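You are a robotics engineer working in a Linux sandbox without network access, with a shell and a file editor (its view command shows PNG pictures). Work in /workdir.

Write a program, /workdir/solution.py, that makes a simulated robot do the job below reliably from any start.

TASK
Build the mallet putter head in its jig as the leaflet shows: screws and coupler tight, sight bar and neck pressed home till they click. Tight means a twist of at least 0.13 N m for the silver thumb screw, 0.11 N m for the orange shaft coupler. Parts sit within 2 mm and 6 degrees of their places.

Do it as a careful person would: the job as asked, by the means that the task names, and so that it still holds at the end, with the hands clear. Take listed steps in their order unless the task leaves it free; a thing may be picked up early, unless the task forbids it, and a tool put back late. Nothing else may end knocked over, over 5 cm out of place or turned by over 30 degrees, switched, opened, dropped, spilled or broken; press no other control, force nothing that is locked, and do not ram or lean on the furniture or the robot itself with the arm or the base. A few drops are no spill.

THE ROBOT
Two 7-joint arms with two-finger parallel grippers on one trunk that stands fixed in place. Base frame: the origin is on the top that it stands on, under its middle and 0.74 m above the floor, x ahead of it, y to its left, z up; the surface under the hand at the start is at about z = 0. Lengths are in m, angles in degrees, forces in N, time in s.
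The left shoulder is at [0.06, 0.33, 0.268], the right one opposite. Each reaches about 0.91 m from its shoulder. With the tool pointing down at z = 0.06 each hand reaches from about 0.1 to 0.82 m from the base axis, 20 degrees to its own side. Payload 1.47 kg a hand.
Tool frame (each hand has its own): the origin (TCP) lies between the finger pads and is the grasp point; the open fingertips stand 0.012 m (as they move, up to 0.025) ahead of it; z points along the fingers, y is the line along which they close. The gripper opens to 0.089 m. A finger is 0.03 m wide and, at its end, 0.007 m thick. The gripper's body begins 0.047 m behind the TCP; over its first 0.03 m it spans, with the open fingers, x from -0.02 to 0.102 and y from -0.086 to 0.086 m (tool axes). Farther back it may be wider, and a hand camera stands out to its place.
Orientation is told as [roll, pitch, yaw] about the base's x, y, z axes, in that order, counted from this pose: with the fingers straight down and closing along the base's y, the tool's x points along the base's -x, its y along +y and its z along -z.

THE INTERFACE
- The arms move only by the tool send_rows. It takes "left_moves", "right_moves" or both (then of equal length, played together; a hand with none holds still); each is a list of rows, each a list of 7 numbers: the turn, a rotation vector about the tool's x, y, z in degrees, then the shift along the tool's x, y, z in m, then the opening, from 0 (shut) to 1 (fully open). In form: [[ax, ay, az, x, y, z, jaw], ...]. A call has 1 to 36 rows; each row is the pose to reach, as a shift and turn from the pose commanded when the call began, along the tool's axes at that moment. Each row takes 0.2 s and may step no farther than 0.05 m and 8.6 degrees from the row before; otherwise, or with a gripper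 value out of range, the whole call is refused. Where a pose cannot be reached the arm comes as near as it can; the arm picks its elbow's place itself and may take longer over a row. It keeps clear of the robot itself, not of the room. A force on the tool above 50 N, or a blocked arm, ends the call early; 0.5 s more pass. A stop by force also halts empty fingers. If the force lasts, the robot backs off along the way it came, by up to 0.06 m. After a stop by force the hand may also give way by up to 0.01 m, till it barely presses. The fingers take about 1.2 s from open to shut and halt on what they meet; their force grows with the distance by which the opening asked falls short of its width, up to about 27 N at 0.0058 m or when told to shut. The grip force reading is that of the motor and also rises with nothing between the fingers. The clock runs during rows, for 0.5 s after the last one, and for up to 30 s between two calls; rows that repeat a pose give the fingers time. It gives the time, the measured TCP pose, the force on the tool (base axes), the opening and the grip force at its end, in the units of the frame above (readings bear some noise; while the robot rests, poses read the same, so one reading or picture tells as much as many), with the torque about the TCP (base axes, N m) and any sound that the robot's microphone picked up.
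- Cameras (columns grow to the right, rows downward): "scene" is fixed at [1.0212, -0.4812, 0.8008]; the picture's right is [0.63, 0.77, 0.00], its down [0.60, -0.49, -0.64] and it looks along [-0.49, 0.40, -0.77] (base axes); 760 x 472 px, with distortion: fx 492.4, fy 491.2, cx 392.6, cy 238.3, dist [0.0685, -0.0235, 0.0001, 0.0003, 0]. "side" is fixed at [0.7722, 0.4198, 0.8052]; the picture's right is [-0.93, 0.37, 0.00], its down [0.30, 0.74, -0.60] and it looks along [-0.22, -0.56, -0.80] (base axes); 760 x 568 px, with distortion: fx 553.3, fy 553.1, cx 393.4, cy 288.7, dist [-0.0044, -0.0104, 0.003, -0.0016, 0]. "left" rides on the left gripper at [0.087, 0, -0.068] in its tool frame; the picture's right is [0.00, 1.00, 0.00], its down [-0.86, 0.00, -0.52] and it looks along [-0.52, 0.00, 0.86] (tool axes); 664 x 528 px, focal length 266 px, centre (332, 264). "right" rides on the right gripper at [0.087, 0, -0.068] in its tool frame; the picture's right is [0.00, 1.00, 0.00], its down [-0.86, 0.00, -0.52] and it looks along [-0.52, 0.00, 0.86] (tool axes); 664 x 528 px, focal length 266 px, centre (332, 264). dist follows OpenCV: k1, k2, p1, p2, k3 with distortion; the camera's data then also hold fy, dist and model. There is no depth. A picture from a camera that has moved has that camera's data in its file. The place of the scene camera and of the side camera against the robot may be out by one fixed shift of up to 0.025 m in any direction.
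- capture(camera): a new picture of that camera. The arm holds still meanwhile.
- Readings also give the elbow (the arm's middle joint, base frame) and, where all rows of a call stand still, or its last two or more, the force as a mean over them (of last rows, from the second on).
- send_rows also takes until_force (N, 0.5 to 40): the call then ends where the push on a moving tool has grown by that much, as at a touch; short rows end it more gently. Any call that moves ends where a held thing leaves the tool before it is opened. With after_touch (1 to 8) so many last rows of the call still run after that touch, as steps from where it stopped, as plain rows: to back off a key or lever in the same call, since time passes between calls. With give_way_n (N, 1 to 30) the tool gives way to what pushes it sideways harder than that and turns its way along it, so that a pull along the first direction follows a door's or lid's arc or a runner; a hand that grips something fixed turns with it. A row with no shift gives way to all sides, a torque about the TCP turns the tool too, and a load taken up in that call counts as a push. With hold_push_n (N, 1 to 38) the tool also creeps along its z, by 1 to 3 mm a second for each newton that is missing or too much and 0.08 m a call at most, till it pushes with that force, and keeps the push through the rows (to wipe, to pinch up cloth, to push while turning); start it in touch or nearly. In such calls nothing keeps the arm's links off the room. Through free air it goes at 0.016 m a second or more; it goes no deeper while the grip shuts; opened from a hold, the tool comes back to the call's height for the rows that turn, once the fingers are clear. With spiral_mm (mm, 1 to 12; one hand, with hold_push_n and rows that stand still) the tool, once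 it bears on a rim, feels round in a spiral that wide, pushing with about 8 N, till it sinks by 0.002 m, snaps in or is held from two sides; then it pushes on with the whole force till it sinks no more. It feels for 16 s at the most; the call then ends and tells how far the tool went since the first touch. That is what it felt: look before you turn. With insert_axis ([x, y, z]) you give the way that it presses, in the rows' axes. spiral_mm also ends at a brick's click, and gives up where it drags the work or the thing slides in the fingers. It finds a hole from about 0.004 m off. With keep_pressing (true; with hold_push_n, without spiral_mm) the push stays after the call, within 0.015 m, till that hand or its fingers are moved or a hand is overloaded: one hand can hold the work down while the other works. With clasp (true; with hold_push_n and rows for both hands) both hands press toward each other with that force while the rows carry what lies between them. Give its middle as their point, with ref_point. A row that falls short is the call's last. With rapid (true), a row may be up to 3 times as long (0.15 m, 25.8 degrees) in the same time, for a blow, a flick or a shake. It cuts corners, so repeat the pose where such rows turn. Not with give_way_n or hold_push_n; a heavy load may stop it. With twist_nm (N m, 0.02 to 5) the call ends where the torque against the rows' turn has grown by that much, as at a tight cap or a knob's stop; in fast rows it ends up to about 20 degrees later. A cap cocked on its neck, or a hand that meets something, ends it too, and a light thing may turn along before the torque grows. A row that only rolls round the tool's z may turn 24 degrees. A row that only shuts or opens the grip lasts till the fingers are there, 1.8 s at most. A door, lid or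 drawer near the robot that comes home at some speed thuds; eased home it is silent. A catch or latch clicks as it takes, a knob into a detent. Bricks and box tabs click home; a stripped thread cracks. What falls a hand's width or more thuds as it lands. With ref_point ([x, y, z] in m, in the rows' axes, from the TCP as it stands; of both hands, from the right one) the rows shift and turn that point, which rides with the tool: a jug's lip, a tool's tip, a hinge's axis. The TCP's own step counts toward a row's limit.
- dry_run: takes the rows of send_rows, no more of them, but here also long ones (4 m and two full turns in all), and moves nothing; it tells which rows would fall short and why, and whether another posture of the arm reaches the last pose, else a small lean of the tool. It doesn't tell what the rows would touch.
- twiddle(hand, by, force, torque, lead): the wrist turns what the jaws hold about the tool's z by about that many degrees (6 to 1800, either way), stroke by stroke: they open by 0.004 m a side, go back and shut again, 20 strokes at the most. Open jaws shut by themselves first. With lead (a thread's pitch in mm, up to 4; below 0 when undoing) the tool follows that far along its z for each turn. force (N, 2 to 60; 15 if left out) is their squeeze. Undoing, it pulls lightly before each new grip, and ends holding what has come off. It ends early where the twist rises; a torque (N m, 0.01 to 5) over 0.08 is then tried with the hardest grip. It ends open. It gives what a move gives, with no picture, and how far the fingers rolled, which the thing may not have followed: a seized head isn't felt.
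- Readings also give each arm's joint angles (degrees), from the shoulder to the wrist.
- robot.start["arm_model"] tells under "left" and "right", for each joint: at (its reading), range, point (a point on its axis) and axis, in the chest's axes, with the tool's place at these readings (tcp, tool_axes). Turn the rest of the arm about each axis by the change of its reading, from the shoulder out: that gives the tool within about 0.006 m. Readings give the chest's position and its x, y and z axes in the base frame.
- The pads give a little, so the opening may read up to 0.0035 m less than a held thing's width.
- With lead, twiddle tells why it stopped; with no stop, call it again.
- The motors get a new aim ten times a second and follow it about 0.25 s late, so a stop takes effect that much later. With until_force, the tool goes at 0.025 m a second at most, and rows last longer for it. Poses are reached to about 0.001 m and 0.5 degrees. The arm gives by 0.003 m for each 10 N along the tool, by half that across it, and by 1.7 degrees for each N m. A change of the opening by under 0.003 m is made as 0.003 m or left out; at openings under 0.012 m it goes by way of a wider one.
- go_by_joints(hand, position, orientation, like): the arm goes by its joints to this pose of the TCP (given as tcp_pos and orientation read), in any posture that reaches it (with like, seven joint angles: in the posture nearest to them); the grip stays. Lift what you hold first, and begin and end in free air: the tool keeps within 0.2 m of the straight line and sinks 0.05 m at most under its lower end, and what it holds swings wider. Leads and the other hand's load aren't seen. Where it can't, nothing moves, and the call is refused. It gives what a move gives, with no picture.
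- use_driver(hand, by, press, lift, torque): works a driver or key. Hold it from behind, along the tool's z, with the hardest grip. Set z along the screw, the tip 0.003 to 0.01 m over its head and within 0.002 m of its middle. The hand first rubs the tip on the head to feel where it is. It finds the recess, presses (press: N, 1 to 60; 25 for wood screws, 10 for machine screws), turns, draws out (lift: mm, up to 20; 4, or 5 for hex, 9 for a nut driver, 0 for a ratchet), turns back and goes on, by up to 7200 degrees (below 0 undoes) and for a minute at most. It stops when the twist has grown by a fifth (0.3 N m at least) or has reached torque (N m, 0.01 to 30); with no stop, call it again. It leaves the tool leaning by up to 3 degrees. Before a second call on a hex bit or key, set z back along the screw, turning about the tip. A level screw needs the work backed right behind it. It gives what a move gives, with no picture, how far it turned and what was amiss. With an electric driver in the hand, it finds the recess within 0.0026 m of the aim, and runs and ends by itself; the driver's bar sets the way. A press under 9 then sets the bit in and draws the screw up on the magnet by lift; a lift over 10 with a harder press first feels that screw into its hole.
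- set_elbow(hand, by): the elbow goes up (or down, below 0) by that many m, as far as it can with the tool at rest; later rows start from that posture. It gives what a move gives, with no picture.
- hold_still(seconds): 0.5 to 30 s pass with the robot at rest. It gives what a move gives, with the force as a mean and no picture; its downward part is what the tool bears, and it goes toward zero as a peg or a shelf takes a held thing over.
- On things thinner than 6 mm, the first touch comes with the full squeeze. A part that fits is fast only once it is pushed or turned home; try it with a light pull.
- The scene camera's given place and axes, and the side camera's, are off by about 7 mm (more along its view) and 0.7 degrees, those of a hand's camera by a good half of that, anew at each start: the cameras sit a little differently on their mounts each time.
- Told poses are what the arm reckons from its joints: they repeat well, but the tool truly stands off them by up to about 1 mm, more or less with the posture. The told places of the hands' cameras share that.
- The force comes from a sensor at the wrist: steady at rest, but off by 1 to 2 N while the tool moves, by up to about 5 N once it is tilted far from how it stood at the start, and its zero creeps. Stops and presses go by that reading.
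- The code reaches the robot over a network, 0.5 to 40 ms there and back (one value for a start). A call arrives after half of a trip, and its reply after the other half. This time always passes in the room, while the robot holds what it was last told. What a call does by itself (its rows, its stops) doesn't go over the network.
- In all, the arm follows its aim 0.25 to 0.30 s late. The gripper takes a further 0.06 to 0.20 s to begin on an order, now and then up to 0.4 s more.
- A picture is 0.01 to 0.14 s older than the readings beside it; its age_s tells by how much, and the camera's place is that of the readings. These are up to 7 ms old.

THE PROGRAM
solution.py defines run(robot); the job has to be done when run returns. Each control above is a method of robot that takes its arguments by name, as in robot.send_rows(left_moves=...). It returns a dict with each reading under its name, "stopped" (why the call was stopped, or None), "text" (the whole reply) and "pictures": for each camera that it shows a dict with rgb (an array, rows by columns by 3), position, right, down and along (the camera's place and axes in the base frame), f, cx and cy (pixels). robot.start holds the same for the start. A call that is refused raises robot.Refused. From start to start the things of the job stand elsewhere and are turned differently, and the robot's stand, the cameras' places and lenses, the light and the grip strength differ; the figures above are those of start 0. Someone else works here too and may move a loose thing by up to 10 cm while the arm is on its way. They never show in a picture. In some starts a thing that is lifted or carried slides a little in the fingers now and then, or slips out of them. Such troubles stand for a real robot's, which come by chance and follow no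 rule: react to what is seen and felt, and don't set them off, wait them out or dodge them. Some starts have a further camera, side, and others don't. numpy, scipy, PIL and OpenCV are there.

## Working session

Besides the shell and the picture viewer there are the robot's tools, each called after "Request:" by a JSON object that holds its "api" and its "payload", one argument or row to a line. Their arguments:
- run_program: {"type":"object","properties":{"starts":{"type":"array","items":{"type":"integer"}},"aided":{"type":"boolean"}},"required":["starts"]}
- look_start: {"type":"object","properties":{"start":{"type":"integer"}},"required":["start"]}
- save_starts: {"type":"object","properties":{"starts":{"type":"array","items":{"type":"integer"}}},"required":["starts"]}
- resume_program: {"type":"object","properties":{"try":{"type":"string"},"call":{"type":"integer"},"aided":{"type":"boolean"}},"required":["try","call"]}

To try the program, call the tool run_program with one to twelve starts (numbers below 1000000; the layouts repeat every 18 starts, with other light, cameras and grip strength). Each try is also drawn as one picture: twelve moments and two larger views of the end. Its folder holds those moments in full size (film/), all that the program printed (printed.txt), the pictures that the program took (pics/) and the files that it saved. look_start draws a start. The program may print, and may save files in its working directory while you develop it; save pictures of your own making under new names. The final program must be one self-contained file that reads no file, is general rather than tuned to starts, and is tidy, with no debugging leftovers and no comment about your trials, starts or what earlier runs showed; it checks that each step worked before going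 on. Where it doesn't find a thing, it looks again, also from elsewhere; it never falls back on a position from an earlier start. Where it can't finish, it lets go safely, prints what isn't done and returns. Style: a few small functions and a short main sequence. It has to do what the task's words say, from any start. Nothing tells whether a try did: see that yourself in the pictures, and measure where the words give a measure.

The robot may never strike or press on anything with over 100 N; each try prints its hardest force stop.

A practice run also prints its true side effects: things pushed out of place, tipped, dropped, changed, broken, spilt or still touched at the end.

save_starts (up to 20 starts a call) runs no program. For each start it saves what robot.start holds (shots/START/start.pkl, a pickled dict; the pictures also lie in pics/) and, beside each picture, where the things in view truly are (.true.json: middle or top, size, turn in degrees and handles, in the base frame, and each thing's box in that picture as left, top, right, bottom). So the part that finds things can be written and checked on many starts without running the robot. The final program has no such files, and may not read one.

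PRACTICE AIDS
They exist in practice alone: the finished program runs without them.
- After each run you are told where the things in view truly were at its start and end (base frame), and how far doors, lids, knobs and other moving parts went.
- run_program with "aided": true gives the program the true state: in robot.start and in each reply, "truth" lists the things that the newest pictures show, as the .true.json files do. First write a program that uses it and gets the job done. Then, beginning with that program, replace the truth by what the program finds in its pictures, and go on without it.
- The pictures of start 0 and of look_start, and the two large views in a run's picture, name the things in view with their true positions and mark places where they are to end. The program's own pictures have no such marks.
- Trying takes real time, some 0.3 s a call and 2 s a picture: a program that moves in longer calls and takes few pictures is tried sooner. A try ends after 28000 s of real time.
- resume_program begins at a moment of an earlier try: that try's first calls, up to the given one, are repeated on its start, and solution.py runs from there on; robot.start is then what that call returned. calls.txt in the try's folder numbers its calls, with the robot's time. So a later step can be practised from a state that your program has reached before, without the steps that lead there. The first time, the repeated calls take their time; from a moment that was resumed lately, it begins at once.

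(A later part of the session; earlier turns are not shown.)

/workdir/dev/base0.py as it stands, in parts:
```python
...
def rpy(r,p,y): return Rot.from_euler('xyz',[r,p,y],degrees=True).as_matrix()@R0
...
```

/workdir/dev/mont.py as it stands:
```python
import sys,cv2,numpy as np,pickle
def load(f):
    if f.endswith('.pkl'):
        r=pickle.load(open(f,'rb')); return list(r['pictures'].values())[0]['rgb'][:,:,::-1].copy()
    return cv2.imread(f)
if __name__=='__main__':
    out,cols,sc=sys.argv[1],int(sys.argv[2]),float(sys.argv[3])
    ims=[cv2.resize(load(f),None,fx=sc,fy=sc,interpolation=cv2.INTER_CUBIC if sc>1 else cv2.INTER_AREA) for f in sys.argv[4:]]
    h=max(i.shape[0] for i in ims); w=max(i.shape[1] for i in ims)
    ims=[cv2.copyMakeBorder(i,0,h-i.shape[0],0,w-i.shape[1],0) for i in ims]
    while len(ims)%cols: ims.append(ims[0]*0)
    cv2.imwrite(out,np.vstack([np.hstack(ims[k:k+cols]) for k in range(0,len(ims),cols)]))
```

View /workdir/v/a.png

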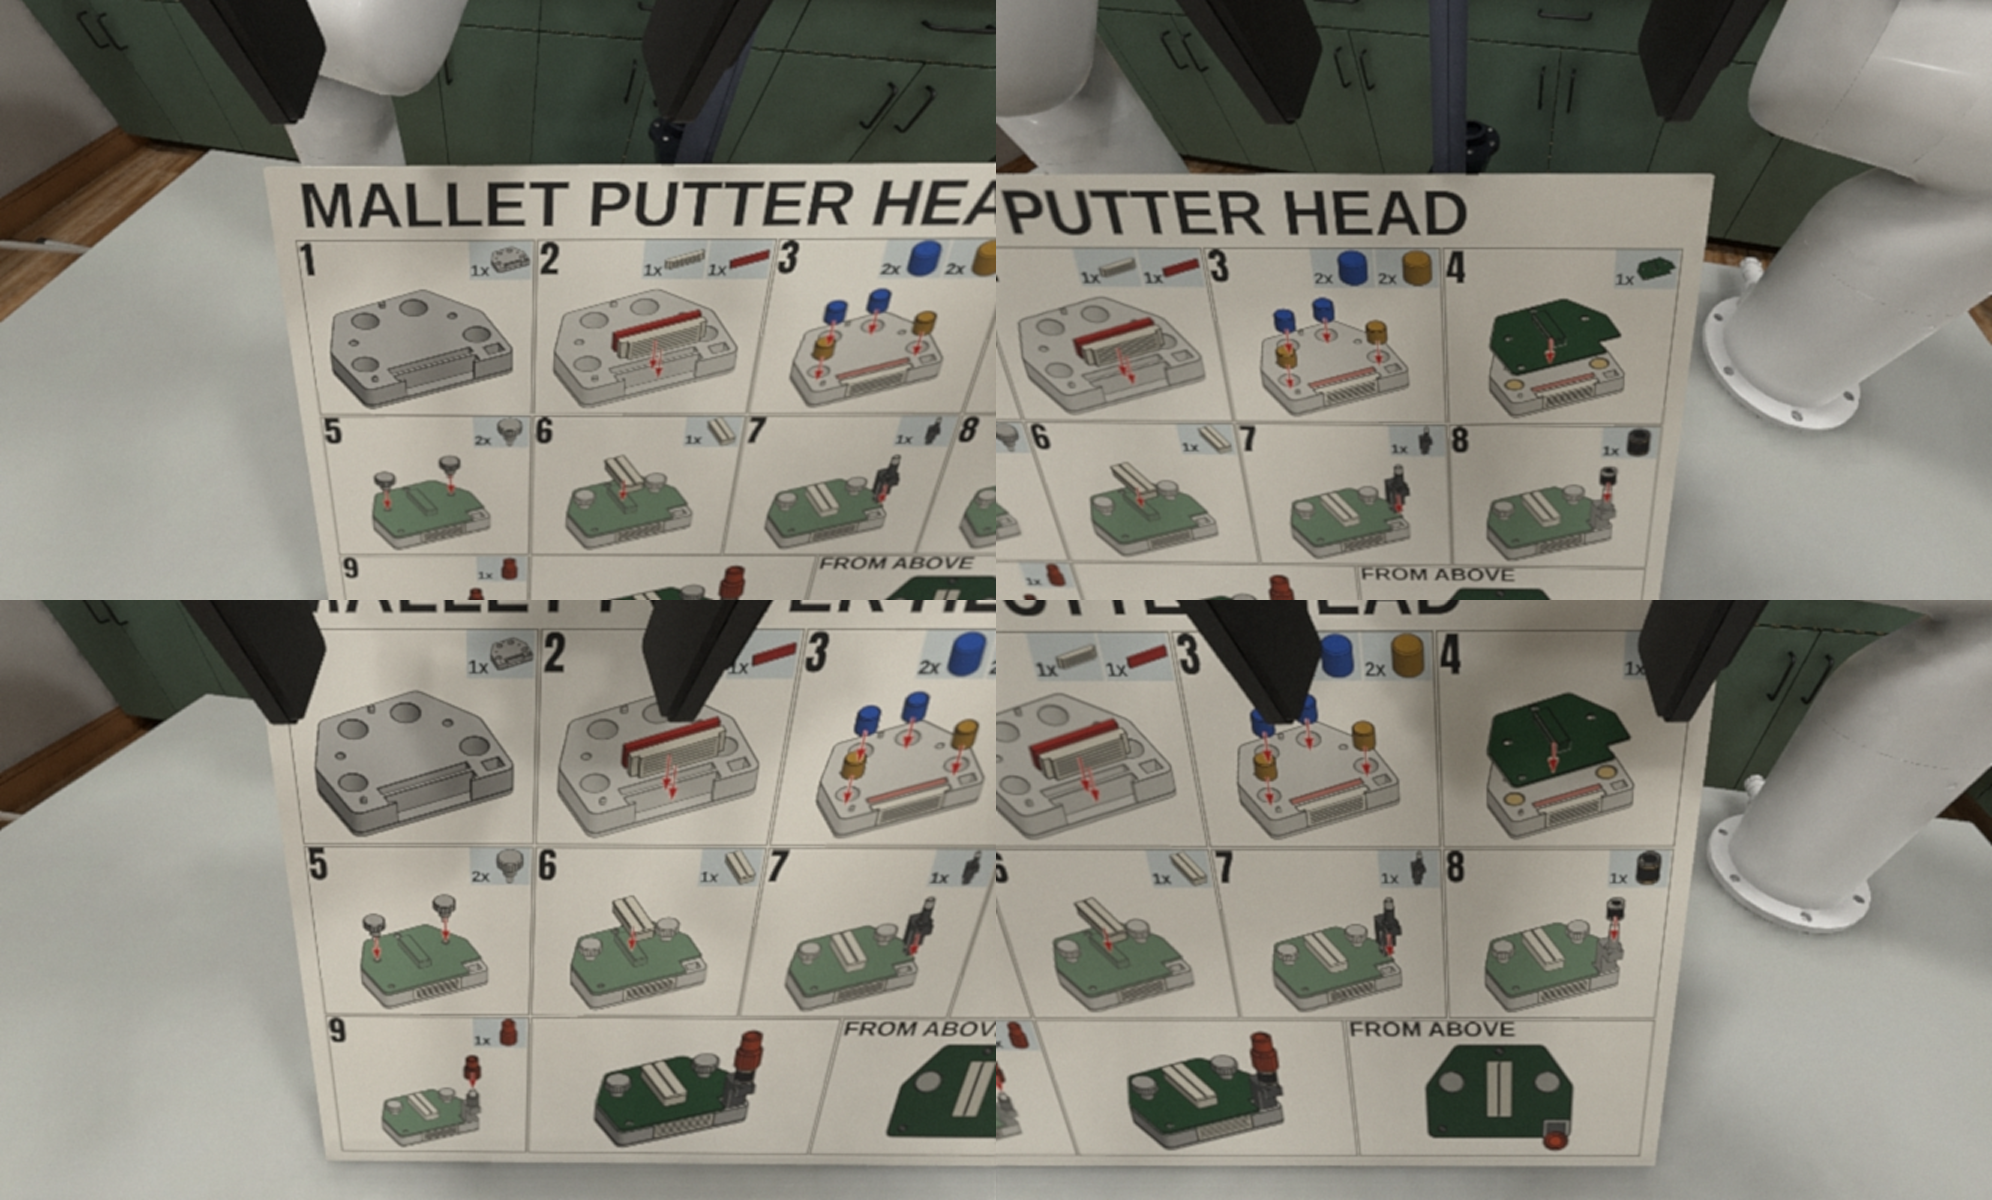

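View /workdir/v/b.png

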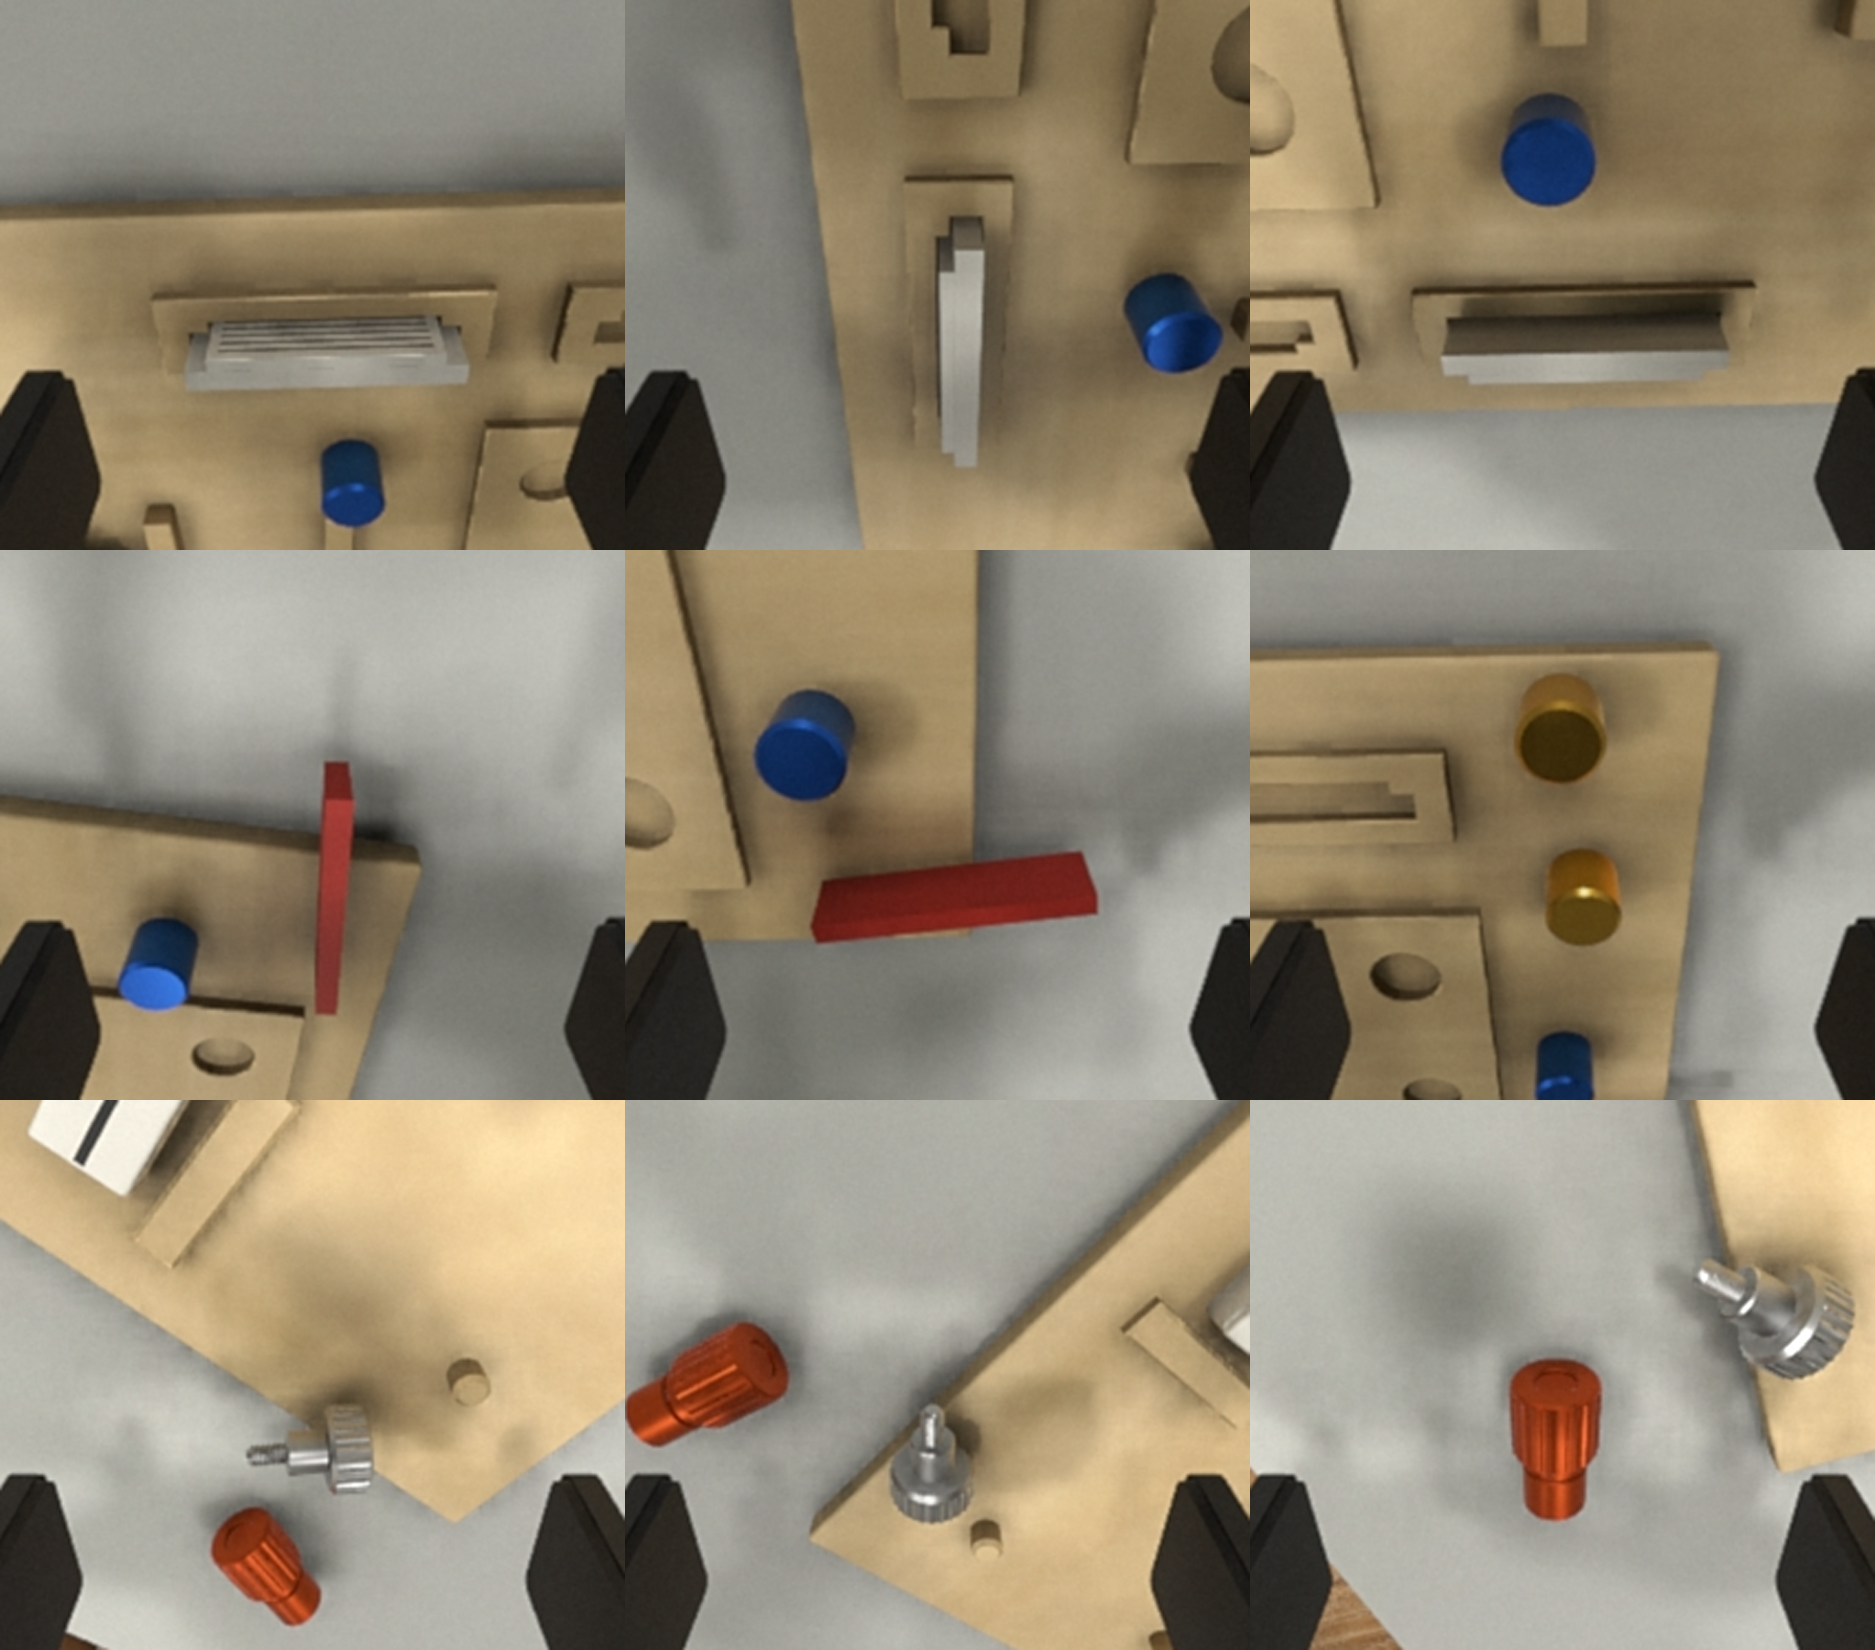

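View /workdir/v/c.png

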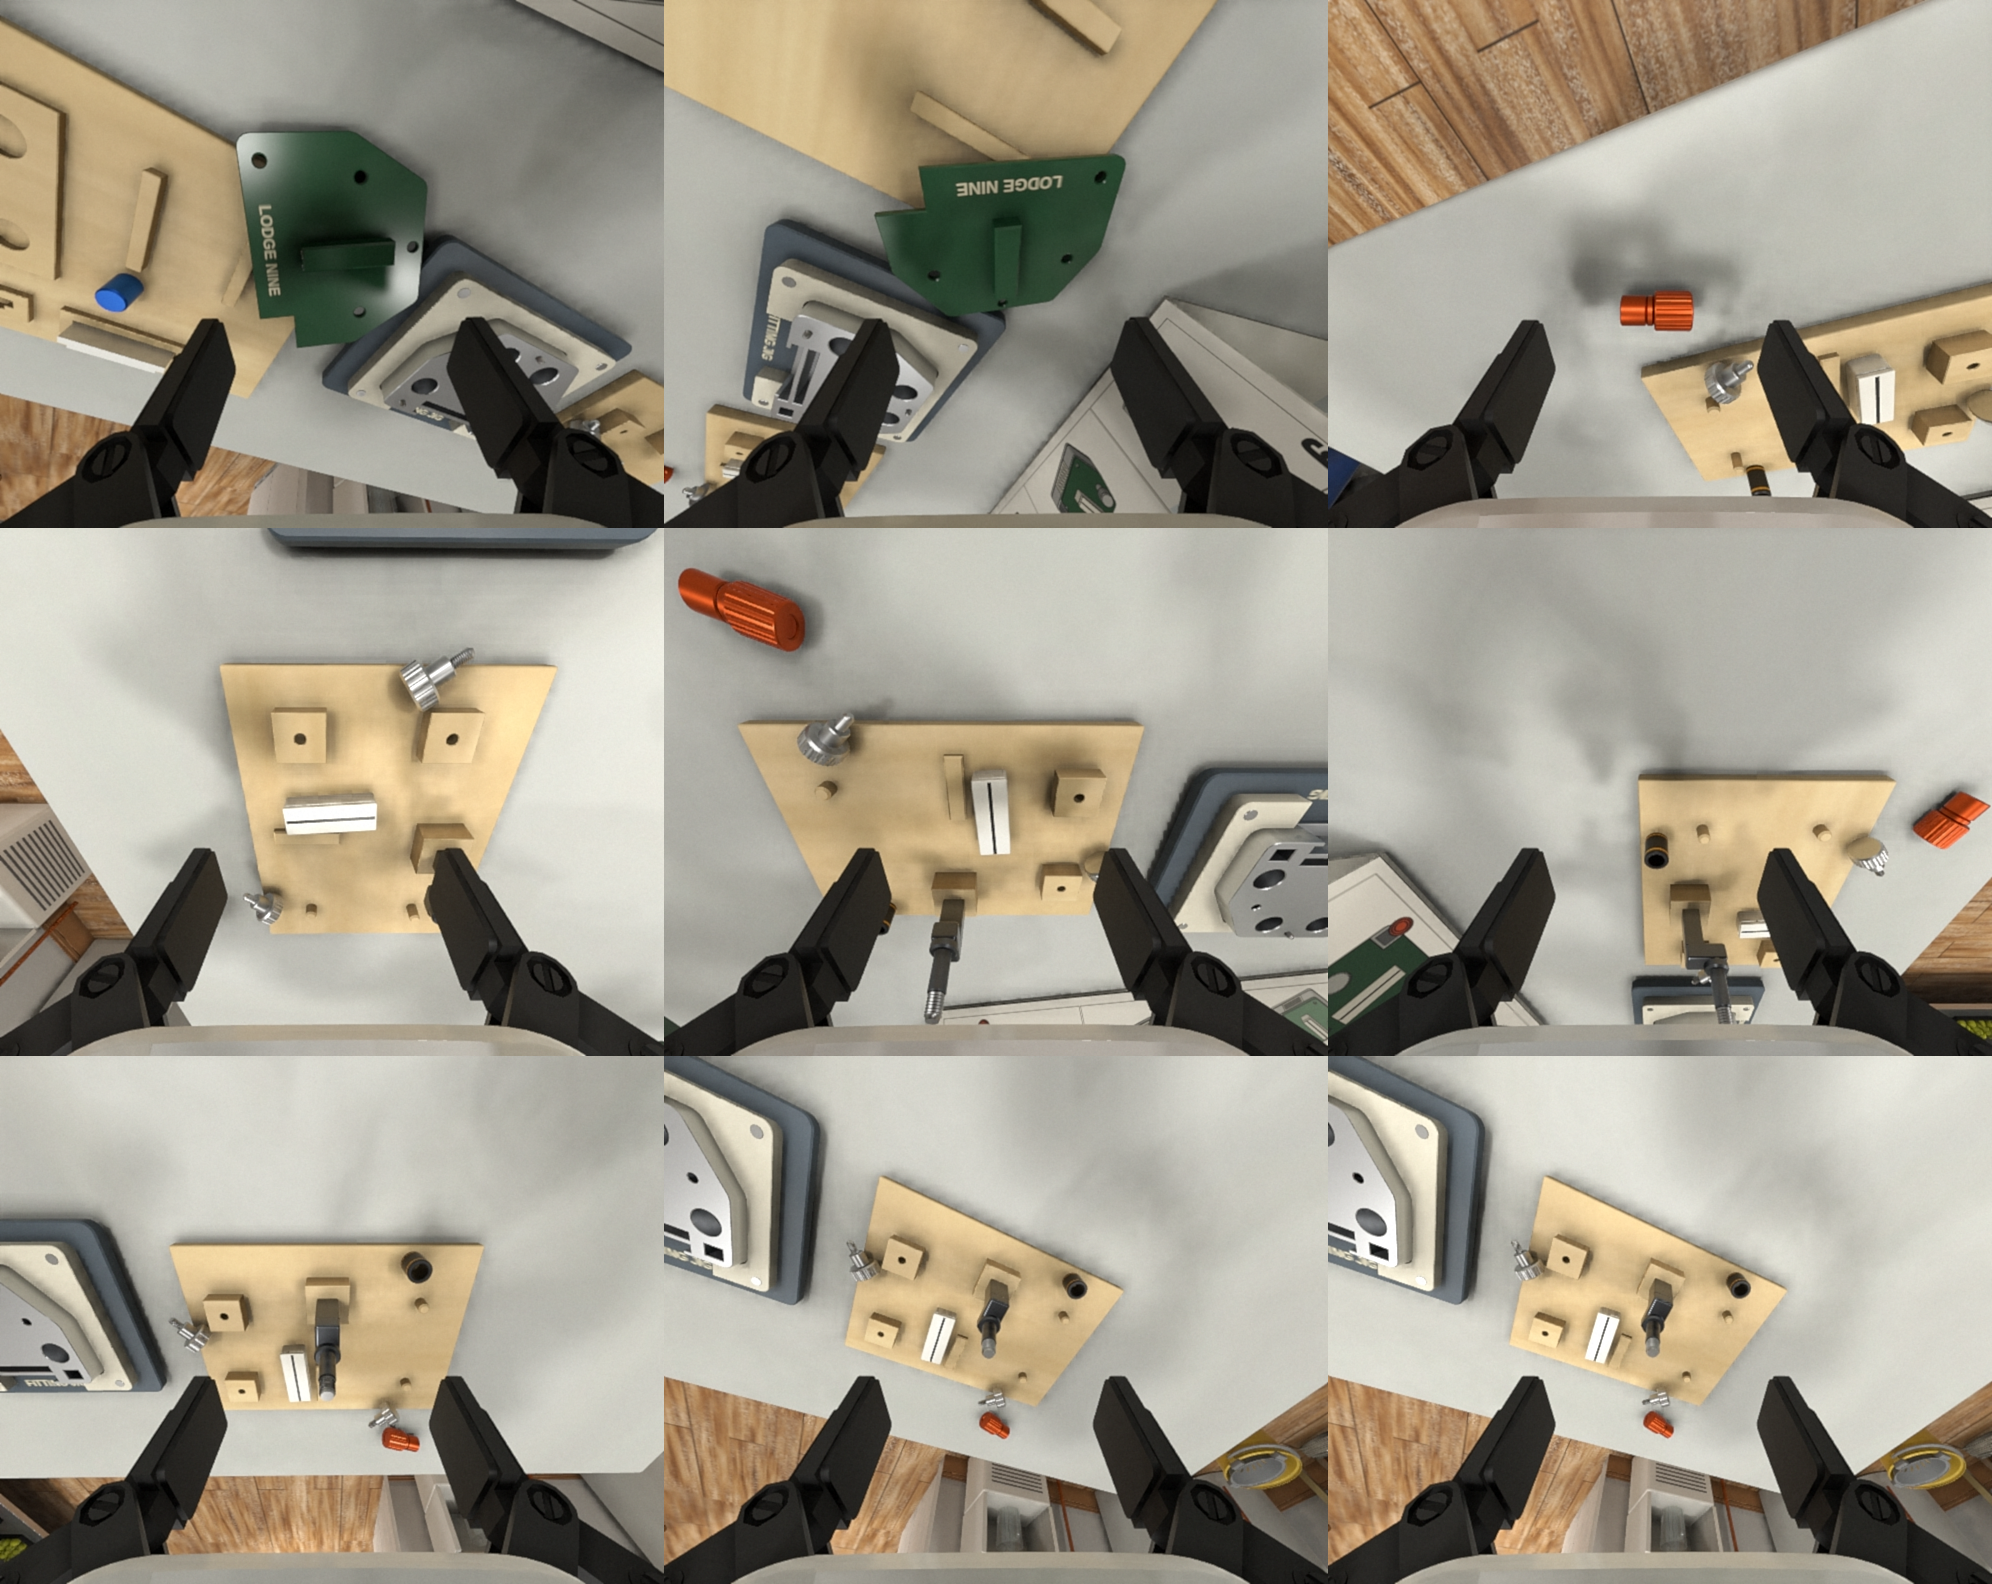

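```bash
cd /workdir
python3 - <<'EOF'
import pickle,numpy as np,sys
sys.path.insert(0,'dev')
from base0 import *
for i in range(0,18,3):
    s=pickle.load(open(f'shots/{i}/start.pkl','rb'))
    for h in ('left','right'):
        R=rpy(*s[h+'_orientation']); p=np.array(s[h+'_tcp_pos']); c=s['pictures'][h]
        M=R.T@np.c_[c['right'],c['down'],c['along']]
        print(i,h,(R.T@(c['position']-p)).round(4),M.T.round(4).tolist())
EOF
pip list 2>/dev/null | head -40; which gcc g++ clang
```

```text
0 left [ 0.0864  0.0003 -0.0688] [[-0.0013, 1.0, 0.0032], [-0.8557, 0.0005, -0.5174], [-0.5174, -0.0034, 0.8557]]
0 right [ 0.0857 -0.0002 -0.067 ] [[-0.002, 1.0, 0.0018], [-0.8554, -0.0007, -0.518], [-0.518, -0.0025, 0.8554]]
3 left [ 0.0863  0.0004 -0.0685] [[0.0003, 1.0, -0.0002], [-0.8561, 0.0002, -0.5168], [-0.5168, 0.0002, 0.8561]]
3 right [ 0.0859 -0.0004 -0.0674] [[0.0007, 1.0, 0.0006], [-0.8564, 0.0009, -0.5163], [-0.5163, -0.0001, 0.8564]]
6 left [ 0.0864 -0.0004 -0.0687] [[-0.0026, 1.0, -0.0001], [-0.8564, -0.0023, -0.5163], [-0.5163, -0.0012, 0.8564]]
6 right [ 0.0861 -0.0007 -0.0674] [[-0.0032, 1.0, -0.0002], [-0.8572, -0.0028, -0.515], [-0.515, -0.0014, 0.8572]]
9 left [ 0.0859  0.0002 -0.0691] [[-0.0004, 1.0, -0.0001], [-0.8554, -0.0003, -0.518], [-0.518, -0.0002, 0.8554]]
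9 right [ 0.0859 -0.001  -0.0672] [[-0.0001, 1.0, -0.0008], [-0.8558, -0.0005, -0.5173], [-0.5173, 0.0007, 0.8558]]
12 left [ 0.0861 -0.0004 -0.069 ] [[-0.0023, 1.0, -0.0008], [-0.8557, -0.0024, -0.5173], [-0.5173, -0.0006, 0.8557]]
12 right [ 0.0897 -0.0014 -0.0655] [[-0.0022, 1.0, -0.0015], [-0.8552, -0.0027, -0.5183], [-0.5183, 0.0001, 0.8552]]
15 left [ 0.0859 -0.0003 -0.0688] [[0.0004, 1.0, -0.0019], [-0.8569, -0.0006, -0.5156], [-0.5156, 0.0018, 0.8569]]
15 right [ 0.0866 -0.0011 -0.0673] [[-0.0001, 1.0, -0.0001], [-0.8566, -0.0002, -0.516], [-0.516, 0.0, 0.8566]]which: no gcc in (/usr/local/sbin:/usr/local/bin:/usr/sbin:/usr/bin:/sbin:/bin)
which: no g++ in (/usr/local/sbin:/usr/local/bin:/usr/sbin:/usr/bin:/sbin:/bin)
which: no clang in (/usr/local/sbin:/usr/local/bin:/usr/sbin:/usr/bin:/sbin:/bin)
```

```bash
cd /workdir; cat > dev/base1.py <<'EOF'
import numpy as np, pickle, os, time
from scipy.spatial.transform import Rotation as Rot
R0=np.diag([-1.,1,-1])
def rpy(r,p,y): return Rot.from_euler('xyz',[r,p,y],degrees=True).as_matrix()@R0
class Arm:
    def __init__(s,robot,hand):
        s.robot=robot; s.hand=hand; s.take(robot.start); s.jaw=1.0; s.n=0
    def take(s,r):
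        s.r=r; h=s.hand
        s.p=np.array(r[h+'_tcp_pos']); s.R=rpy(*r[h+'_orientation']); s.q=r[h+'_joint angles']
        s.w=r[h+'_grip_width']; s.F=np.array(r[h+'_contact_force']); return r
    def go(s,p=None,R=None,jaw=None,step=0.04,ang=8,settle=2,**kw):
        p=s.p if p is None else np.array(p,float); R=s.R if R is None else R
        if jaw is not None: s.jaw=jaw
        d=s.R.T@(p-s.p); w=Rot.from_matrix(s.R.T@R).as_rotvec(degrees=True)
        n=int(max(1,np.ceil(np.linalg.norm(d)/step),np.ceil(np.linalg.norm(w)/ang)))
        rows=[[*(w*k/n),*(d*k/n),s.jaw] for k in list(range(1,n+1))+[n]*settle]
        rows=[[float(x) for x in r] for r in rows]
        r=s.take(s.robot.send_rows(**{s.hand+'_moves':rows},**kw))
        return r
    def joints(s,p,o,like=None):
        kw={} if like is None else dict(like=like)
        return s.take(s.robot.go_by_joints(hand=s.hand,position=[float(x) for x in p],orientation=[float(x) for x in o],**kw))
    def snap(s,name,**extra):
        s.take(s.robot.hold_still(seconds=0.5))
        r=s.robot.capture(camera=s.hand); r['state']={k:v for k,v in s.r.items() if k!='pictures'}; r['hand']=s.hand; r.update(extra)
        pickle.dump(r,open(name+'.pkl','wb')); return r
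CAM=np.array([0.087,0,-0.068]); ALONG=np.array([-0.516,0,0.857])
def aim(A,pt,R,d,up=0.0):
    a=Rot.from_rotvec([0,up,0]).as_matrix()@ALONG
    return A.go(np.array(pt)-R@(CAM+a*d),R)
EOF
cat dev/base1.py > solution.py; cat >> solution.py <<'EOF'
def run(robot):
    t0=time.time()
    L=Arm(robot,'left'); R=Arm(robot,'right')
    L.go([0.5,0.45,0.3],rpy(0,0,90))
    R.go([0.5,-0.15,0.25],rpy(0,0,60))
    J=np.array([0.527,0.09,0.03])
    def tour(A,tag):
        k=0
        for y in (60,120,180,240,300):
            for pitch,d,up in ((0,0.14,0.3),(20,0.17,0.15)):
                r=aim(A,J,rpy(0,pitch,y),d,up); A.snap(f'{tag}{k}'); k+=1
                print(tag,k,A.p,A.q,r['stopped'],round(time.time()-t0))
    tour(R,'jr')
    R.go([0.5,-0.1,0.25],rpy(0,0,180))
    k=0
    for pt in ([0.55,-0.11,0.01],[0.55,-0.22,0.01]):
        for y in (90,180,270):
            aim(R,pt,rpy(0,15,y),0.2,0.2); R.snap(f'wb{k}'); k+=1
        R.go(None,rpy(0,0,180))
    R.go([0.5,-0.3,0.3],rpy(0,0,90))
    L.go([0.5,0.2,0.25],rpy(0,0,60))
    tour(L,'jl')
    L.go([0.5,0.2,0.25],rpy(0,0,180))
    k=0
    for y in (90,180,270):
      for pitch in (20,-10):
        aim(L,[0.54,0.315,0.03],rpy(0,pitch,y),0.21,0.3); L.snap(f'nb{k}'); k+=1
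    # look at the right gripper with the left camera
    L.go([0.5,0.35,0.3],rpy(0,0,270))
    k=0
    for y in (90,180,270):
        R.go([0.5,-0.03,0.22],rpy(0,0,y))
        aim(L,[0.5,-0.03,0.27],rpy(0,-50,270),0.3,0.15); print(L.p,L.q)
        for jaw in (1,0.55,0.35,0.18):
            R.go(jaw=jaw,settle=6); L.snap(f'g{k}'); k+=1
    print(round(time.time()-t0))
EOF
```

```text
(no output)
```

Request:
{"api": "run_program", "payload": {
  "starts": [2]
}}

```text
start 2: the program ran to its end; ended at 187 s after 147 calls; force stops 0; side effects: none; picture: runs/004_start2/film.png
truly, at the start (base frame, m): gold putter weight middle [0.562, -0.299, 0.017], turned 64.0 degrees; gold putter weight middle [0.502, -0.293, 0.017], turned 154.0 degrees; blue putter weight middle [0.459, -0.317, 0.008], turned -101.0 degrees; blue putter weight middle [0.618, -0.291, 0.017], turned -23.0 degrees; white face insert middle [0.585, -0.099, 0.017], turned -102.0 degrees; red damper strip middle [0.48, -0.029, 0.008], turned 2.0 degrees; green crown plate middle [0.513, -0.113, 0.023], turned 92.0 degrees; black ferrule middle [0.483, 0.217, 0.018], turned 7.0 degrees; silver thumb screw middle [0.535, 0.358, 0.019], turned -41.0 degrees; silver thumb screw middle [0.503, 0.191, 0.01], turned 56.0 degrees; white sight bar middle [0.498, 0.408, 0.015], turned 70.0 degrees; gray putter neck middle [0.52, 0.311, 0.05], turned 89.0 degrees; orange shaft coupler middle [0.497, 0.364, 0.019], turned -99.0 degrees; putter leaflet middle [0.241, 0.073, 0.133], turned 91.0 degrees; putter weight board middle [0.547, -0.179, 0.008], turned 92.0 degrees; mallet head middle [0.527, 0.09, 0.023], turned 90.0 degrees
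truly, at the end (base frame, m): gold putter weight middle [0.562, -0.299, 0.017], turned 64.0 degrees; gold putter weight middle [0.502, -0.293, 0.017], turned 154.0 degrees; blue putter weight middle [0.459, -0.317, 0.008], turned -101.0 degrees; blue putter weight middle [0.618, -0.291, 0.017], turned -23.0 degrees; white face insert middle [0.585, -0.099, 0.017], turned -102.0 degrees; red damper strip middle [0.48, -0.029, 0.008], turned 2.0 degrees; green crown plate middle [0.513, -0.113, 0.023], turned 92.0 degrees; black ferrule middle [0.483, 0.217, 0.018], turned 7.0 degrees; silver thumb screw middle [0.535, 0.358, 0.019], turned -41.0 degrees; silver thumb screw middle [0.503, 0.191, 0.01], turned 56.0 degrees; white sight bar middle [0.498, 0.408, 0.015], turned 70.0 degrees; gray putter neck middle [0.52, 0.311, 0.05], turned 89.0 degrees; orange shaft coupler middle [0.497, 0.364, 0.019], turned -99.0 degrees; mallet head middle [0.527, 0.09, 0.023], turned 90.0 degrees; putter jig middle [0.53, 0.09, 0.01], turned 90.0 degrees; putter weight board middle [0.547, -0.179, 0.008], turned 92.0 degrees
jr 1 [0.5422 0.0752 0.1306] [175.4, -71.9, -94.6, 77.5, -71.5, 89.6, -167.9] None 19
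jr 2 [0.5422 0.0751 0.1306] [175.4, -71.9, -94.6, 77.5, -71.5, 89.6, -167.9] None 24
jr 3 [0.5406 0.0769 0.1295] [175.5, -74.0, -92.3, 77.4, -74.0, 91.3, -169.2] None 29
jr 4 [0.5406 0.0769 0.1295] [175.5, -74.0, -92.3, 77.4, -74.0, 91.3, -169.7] None 33
jr 5 [0.5345 0.0767 0.1267] [175.3, -84.4, -80.2, 79.1, -86.4, 100.4, -175.3] None 39
jr 6 [0.5336 0.0762 0.1269] [175.3, -85.4, -79.1, 79.4, -87.5, 101.4, -175.1] None 43
jr 7 [0.5321 0.0764 0.1269] [175.1, -86.6, -77.8, 80.3, -89.1, 102.2, -175.1] None 47
jr 8 [0.5315 0.0762 0.1269] [175.3, -87.6, -76.6, 80.5, -90.3, 103.2, -175.5] None 52
jr 9 [0.5541 0.0435 0.0974] [170.7, -90.5, -78.0, 82.3, -92.1, 101.8, -47.2] None 62
jr 10 [0.5521 0.0457 0.1063] [163.2, -97.0, -74.3, 84.3, -82.8, 92.9, -52.2] None 67
jl 1 [0.5538 0.1373 0.0975] [32.0, 21.0, -11.4, 112.8, 5.4, 46.8, -102.5] None 153
jl 2 [0.5527 0.1346 0.1063] [19.2, 23.6, -5.3, 107.1, 25.6, 57.7, -121.0] None 159
jl 3 [0.4999 0.1359 0.0983] [39.1, 13.0, -15.6, 124.5, 5.1, 43.1, -39.8] None 167
jl 4 [0.5018 0.1345 0.1064] [32.2, 6.0, -10.1, 136.9, 32.3, 24.6, -65.9] None 175
jl 5 [0.4735 0.0899 0.0975] [49.7, 12.9, -20.0, 125.1, 6.1, 43.0, 25.7] None 183
jl 6 [0.4757 0.0898 0.1068] [57.3, 5.2, -26.0, 139.6, -23.0, 19.9, 52.5] None 190
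jl 7 [0.5    0.0435 0.0971] [53.7, 21.4, -22.1, 113.7, 10.8, 47.0, 85.4] None 198
jl 8 [0.5019 0.0458 0.1067] [68.1, 24.5, -31.1, 111.3, -9.5, 50.9, 105.2] None 206
jl 9 [0.5534 0.044  0.0981] [57.5, 31.3, -31.8, 101.8, 20.0, 52.5, 137.3] None 214
jl 10 [0.5528 0.0454 0.1062] [55.3, 45.7, -32.4, 76.4, 12.2, 80.9, 144.2] None 222
[0.5002 0.1478 0.3833] [73.1, -19.3, -62.2, 113.7, 34.4, 68.8, 89.6]
[0.5    0.1476 0.3831] [72.6, -19.6, -61.5, 114.1, 34.2, 68.2, 90.2]
[0.5001 0.1476 0.3831] [72.6, -19.6, -61.5, 114.1, 34.2, 68.2, 90.1]
367
```

```bash
cd /workdir; python3 - <<'EOF'
import pickle,numpy as np,sys,glob
sys.path.insert(0,'dev')
from base1 import *
for i in range(18):
    s=pickle.load(open(f'shots/{i}/start.pkl','rb'))
    print(i,s['left_joint angles'],s['left_orientation'],s['right_joint angles'],s['right_orientation'])
for n in ['jl0','jl3','jl7','nb2','jr0','jr9','wb1']:
    r=pickle.load(open(f'runs/004_start2/{n}.pkl','rb')); s=r['state']; h=r['hand']
    R=rpy(*s[h+'_orientation']); p=np.array(s[h+'_tcp_pos']); c=r['pictures'][h]
    M=R.T@np.c_[c['right'],c['down'],c['along']]
    print(n,h,(R.T@(c['position']-p)).round(4),M.T.round(4).tolist())
print(r.keys())
EOF
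cd runs/004_start2; python3 ../../dev/mont.py ../../v/a.png 3 1 g0.pkl g3.pkl g4.pkl g5.pkl g7.pkl g11.pkl
```

```text
0 [49.0, -16.6, -11.1, 119.8, -3.1, 76.5, -140.9] [0.0, 0.1, 0.0] [-59.0, -36.4, 47.2, 130.4, 26.5, 77.5, 155.9] [0.0, 0.0, 0.0]
1 [39.1, -13.1, -13.9, 125.8, -3.4, 67.0, -153.1] [0.0, 0.0, 0.0] [79.9, -33.0, -46.8, 122.2, -23.7, 82.4, -138.5] [0.0, -0.1, -0.1]
2 [39.3, -17.1, -14.9, 120.5, -4.5, 76.0, -154.0] [0.0, -0.1, -0.2] [79.8, -32.0, -48.5, 126.0, -24.0, 77.5, -138.5] [0.0, 0.0, 0.0]
3 [80.0, -19.4, -55.1, 122.4, -16.9, 69.8, -147.5] [0.0, 0.0, 0.0] [-87.0, 9.7, 43.8, 96.0, -6.9, 77.0, 137.9] [0.0, -0.1, 0.0]
4 [34.4, -12.6, -23.7, 124.2, -5.4, 67.4, -166.6] [0.0, 0.0, 0.0] [36.8, -12.1, 1.5, 108.9, 0.3, 83.2, -141.7] [0.0, 0.0, -0.1]
5 [66.8, -40.2, -39.0, 128.2, -23.9, 85.5, -142.8] [-0.1, 0.0, 0.1] [35.0, -10.9, 4.0, 111.5, 0.8, 79.3, -141.2] [0.0, 0.0, 0.0]
6 [83.0, -36.8, -49.9, 126.1, -27.7, 80.8, -135.8] [0.0, 0.0, 0.0] [55.5, -20.5, -17.7, 121.3, -6.2, 78.3, -140.0] [0.0, 0.0, 0.0]
7 [62.8, -39.0, -25.0, 124.9, -15.4, 91.2, -137.5] [0.0, 0.0, 0.0] [37.1, -12.1, 1.5, 114.8, 0.2, 77.2, -141.4] [-0.1, -0.1, -0.1]
8 [49.2, -19.5, -12.2, 117.4, -4.2, 81.7, -141.7] [0.1, 0.0, 0.0] [36.6, 37.4, -52.2, 81.2, 29.7, 75.8, 162.9] [0.0, 0.1, 0.0]
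9 [40.0, -11.7, -0.8, 112.5, -0.2, 79.2, -140.9] [0.1, 0.0, -0.1] [84.7, -51.2, -48.0, 120.4, -35.9, 97.6, -135.5] [-0.1, -0.1, -0.1]
10 [31.8, -7.3, 9.3, 110.8, 1.3, 76.4, -139.2] [0.0, 0.0, 0.1] [76.1, -39.6, -43.0, 123.1, -25.8, 88.4, -138.8] [-0.1, 0.1, 0.0]
11 [61.0, -23.2, -23.1, 124.8, -9.1, 76.9, -138.3] [0.1, 0.0, 0.0] [81.8, -27.0, -51.4, 127.4, -21.9, 71.5, -139.1] [0.0, 0.0, 0.0]
12 [70.1, -14.3, -40.9, 123.5, -10.0, 67.8, -146.2] [0.0, 0.0, 0.0] [-40.5, 41.2, 59.8, 80.6, -35.6, 78.2, -159.9] [0.0, 0.0, 0.0]
13 [-40.7, -15.0, -1.8, 112.5, -0.5, 82.5, 137.6] [0.0, 0.0, 0.0] [60.1, -27.1, -22.6, 123.0, -10.2, 82.4, -138.9] [0.0, -0.1, 0.0]
14 [26.4, -0.2, 6.7, 111.9, 0.0, 68.2, -146.9] [0.0, 0.0, 0.0] [61.2, -42.0, -24.4, 127.3, -16.0, 91.9, -138.0] [0.0, 0.0, -0.1]
15 [61.5, -29.0, -24.5, 126.9, -11.8, 80.1, -138.1] [0.0, 0.0, 0.0] [83.3, -19.4, -51.5, 122.0, -16.0, 71.1, -141.2] [0.0, 0.0, 0.0]
16 [61.2, -24.3, -23.2, 122.7, -9.5, 80.0, -138.4] [0.0, 0.0, 0.1] [81.0, -29.5, -48.8, 123.6, -22.3, 77.8, -139.0] [0.0, 0.0, 0.1]
17 [39.2, -17.4, -15.0, 121.8, -4.6, 75.2, -154.1] [0.0, 0.1, -0.1] [62.1, -33.2, -24.5, 123.6, -13.1, 87.3, -138.1] [0.0, 0.0, 0.0]
jl0 left [ 0.087  -0.0002 -0.0687] [[-0.0006, 1.0, -0.0002], [-0.8555, -0.0005, -0.5176], [-0.5176, -0.0002, 0.8556]]
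jl3 left [ 0.0879  0.0002 -0.0685] [[-0.0004, 1.0001, 0.0004], [-0.8558, -0.0001, -0.5172], [-0.5172, -0.0005, 0.8558]]
jl7 left [ 0.0869  0.0006 -0.0686] [[0.0008, 1.0, 0.0001], [-0.8559, 0.0007, -0.517], [-0.5169, 0.0004, 0.8559]]
nb2 left [ 0.087   0.0004 -0.0686] [[-0.0005, 1.0, -0.0006], [-0.8561, -0.0008, -0.5168], [-0.5168, 0.0002, 0.8561]]
jr0 right [ 0.0876  0.0001 -0.0672] [[-0.0008, 1.0, 0.0008], [-0.8559, -0.0003, -0.5171], [-0.5172, -0.0011, 0.8559]]
jr9 right [ 0.0858 -0.0006 -0.0674] [[0.0008, 1.0, 0.0001], [-0.8556, 0.0007, -0.5177], [-0.5178, 0.0004, 0.8555]]
wb1 right [ 0.0859  0.001  -0.0676] [[-0.0005, 1.0, 0.0007], [-0.8565, 0.0001, -0.5162], [-0.5162, -0.0008, 0.8565]]
dict_keys(['stopped', 'text', 'taken', 'pictures', 'state', 'hand'])
```

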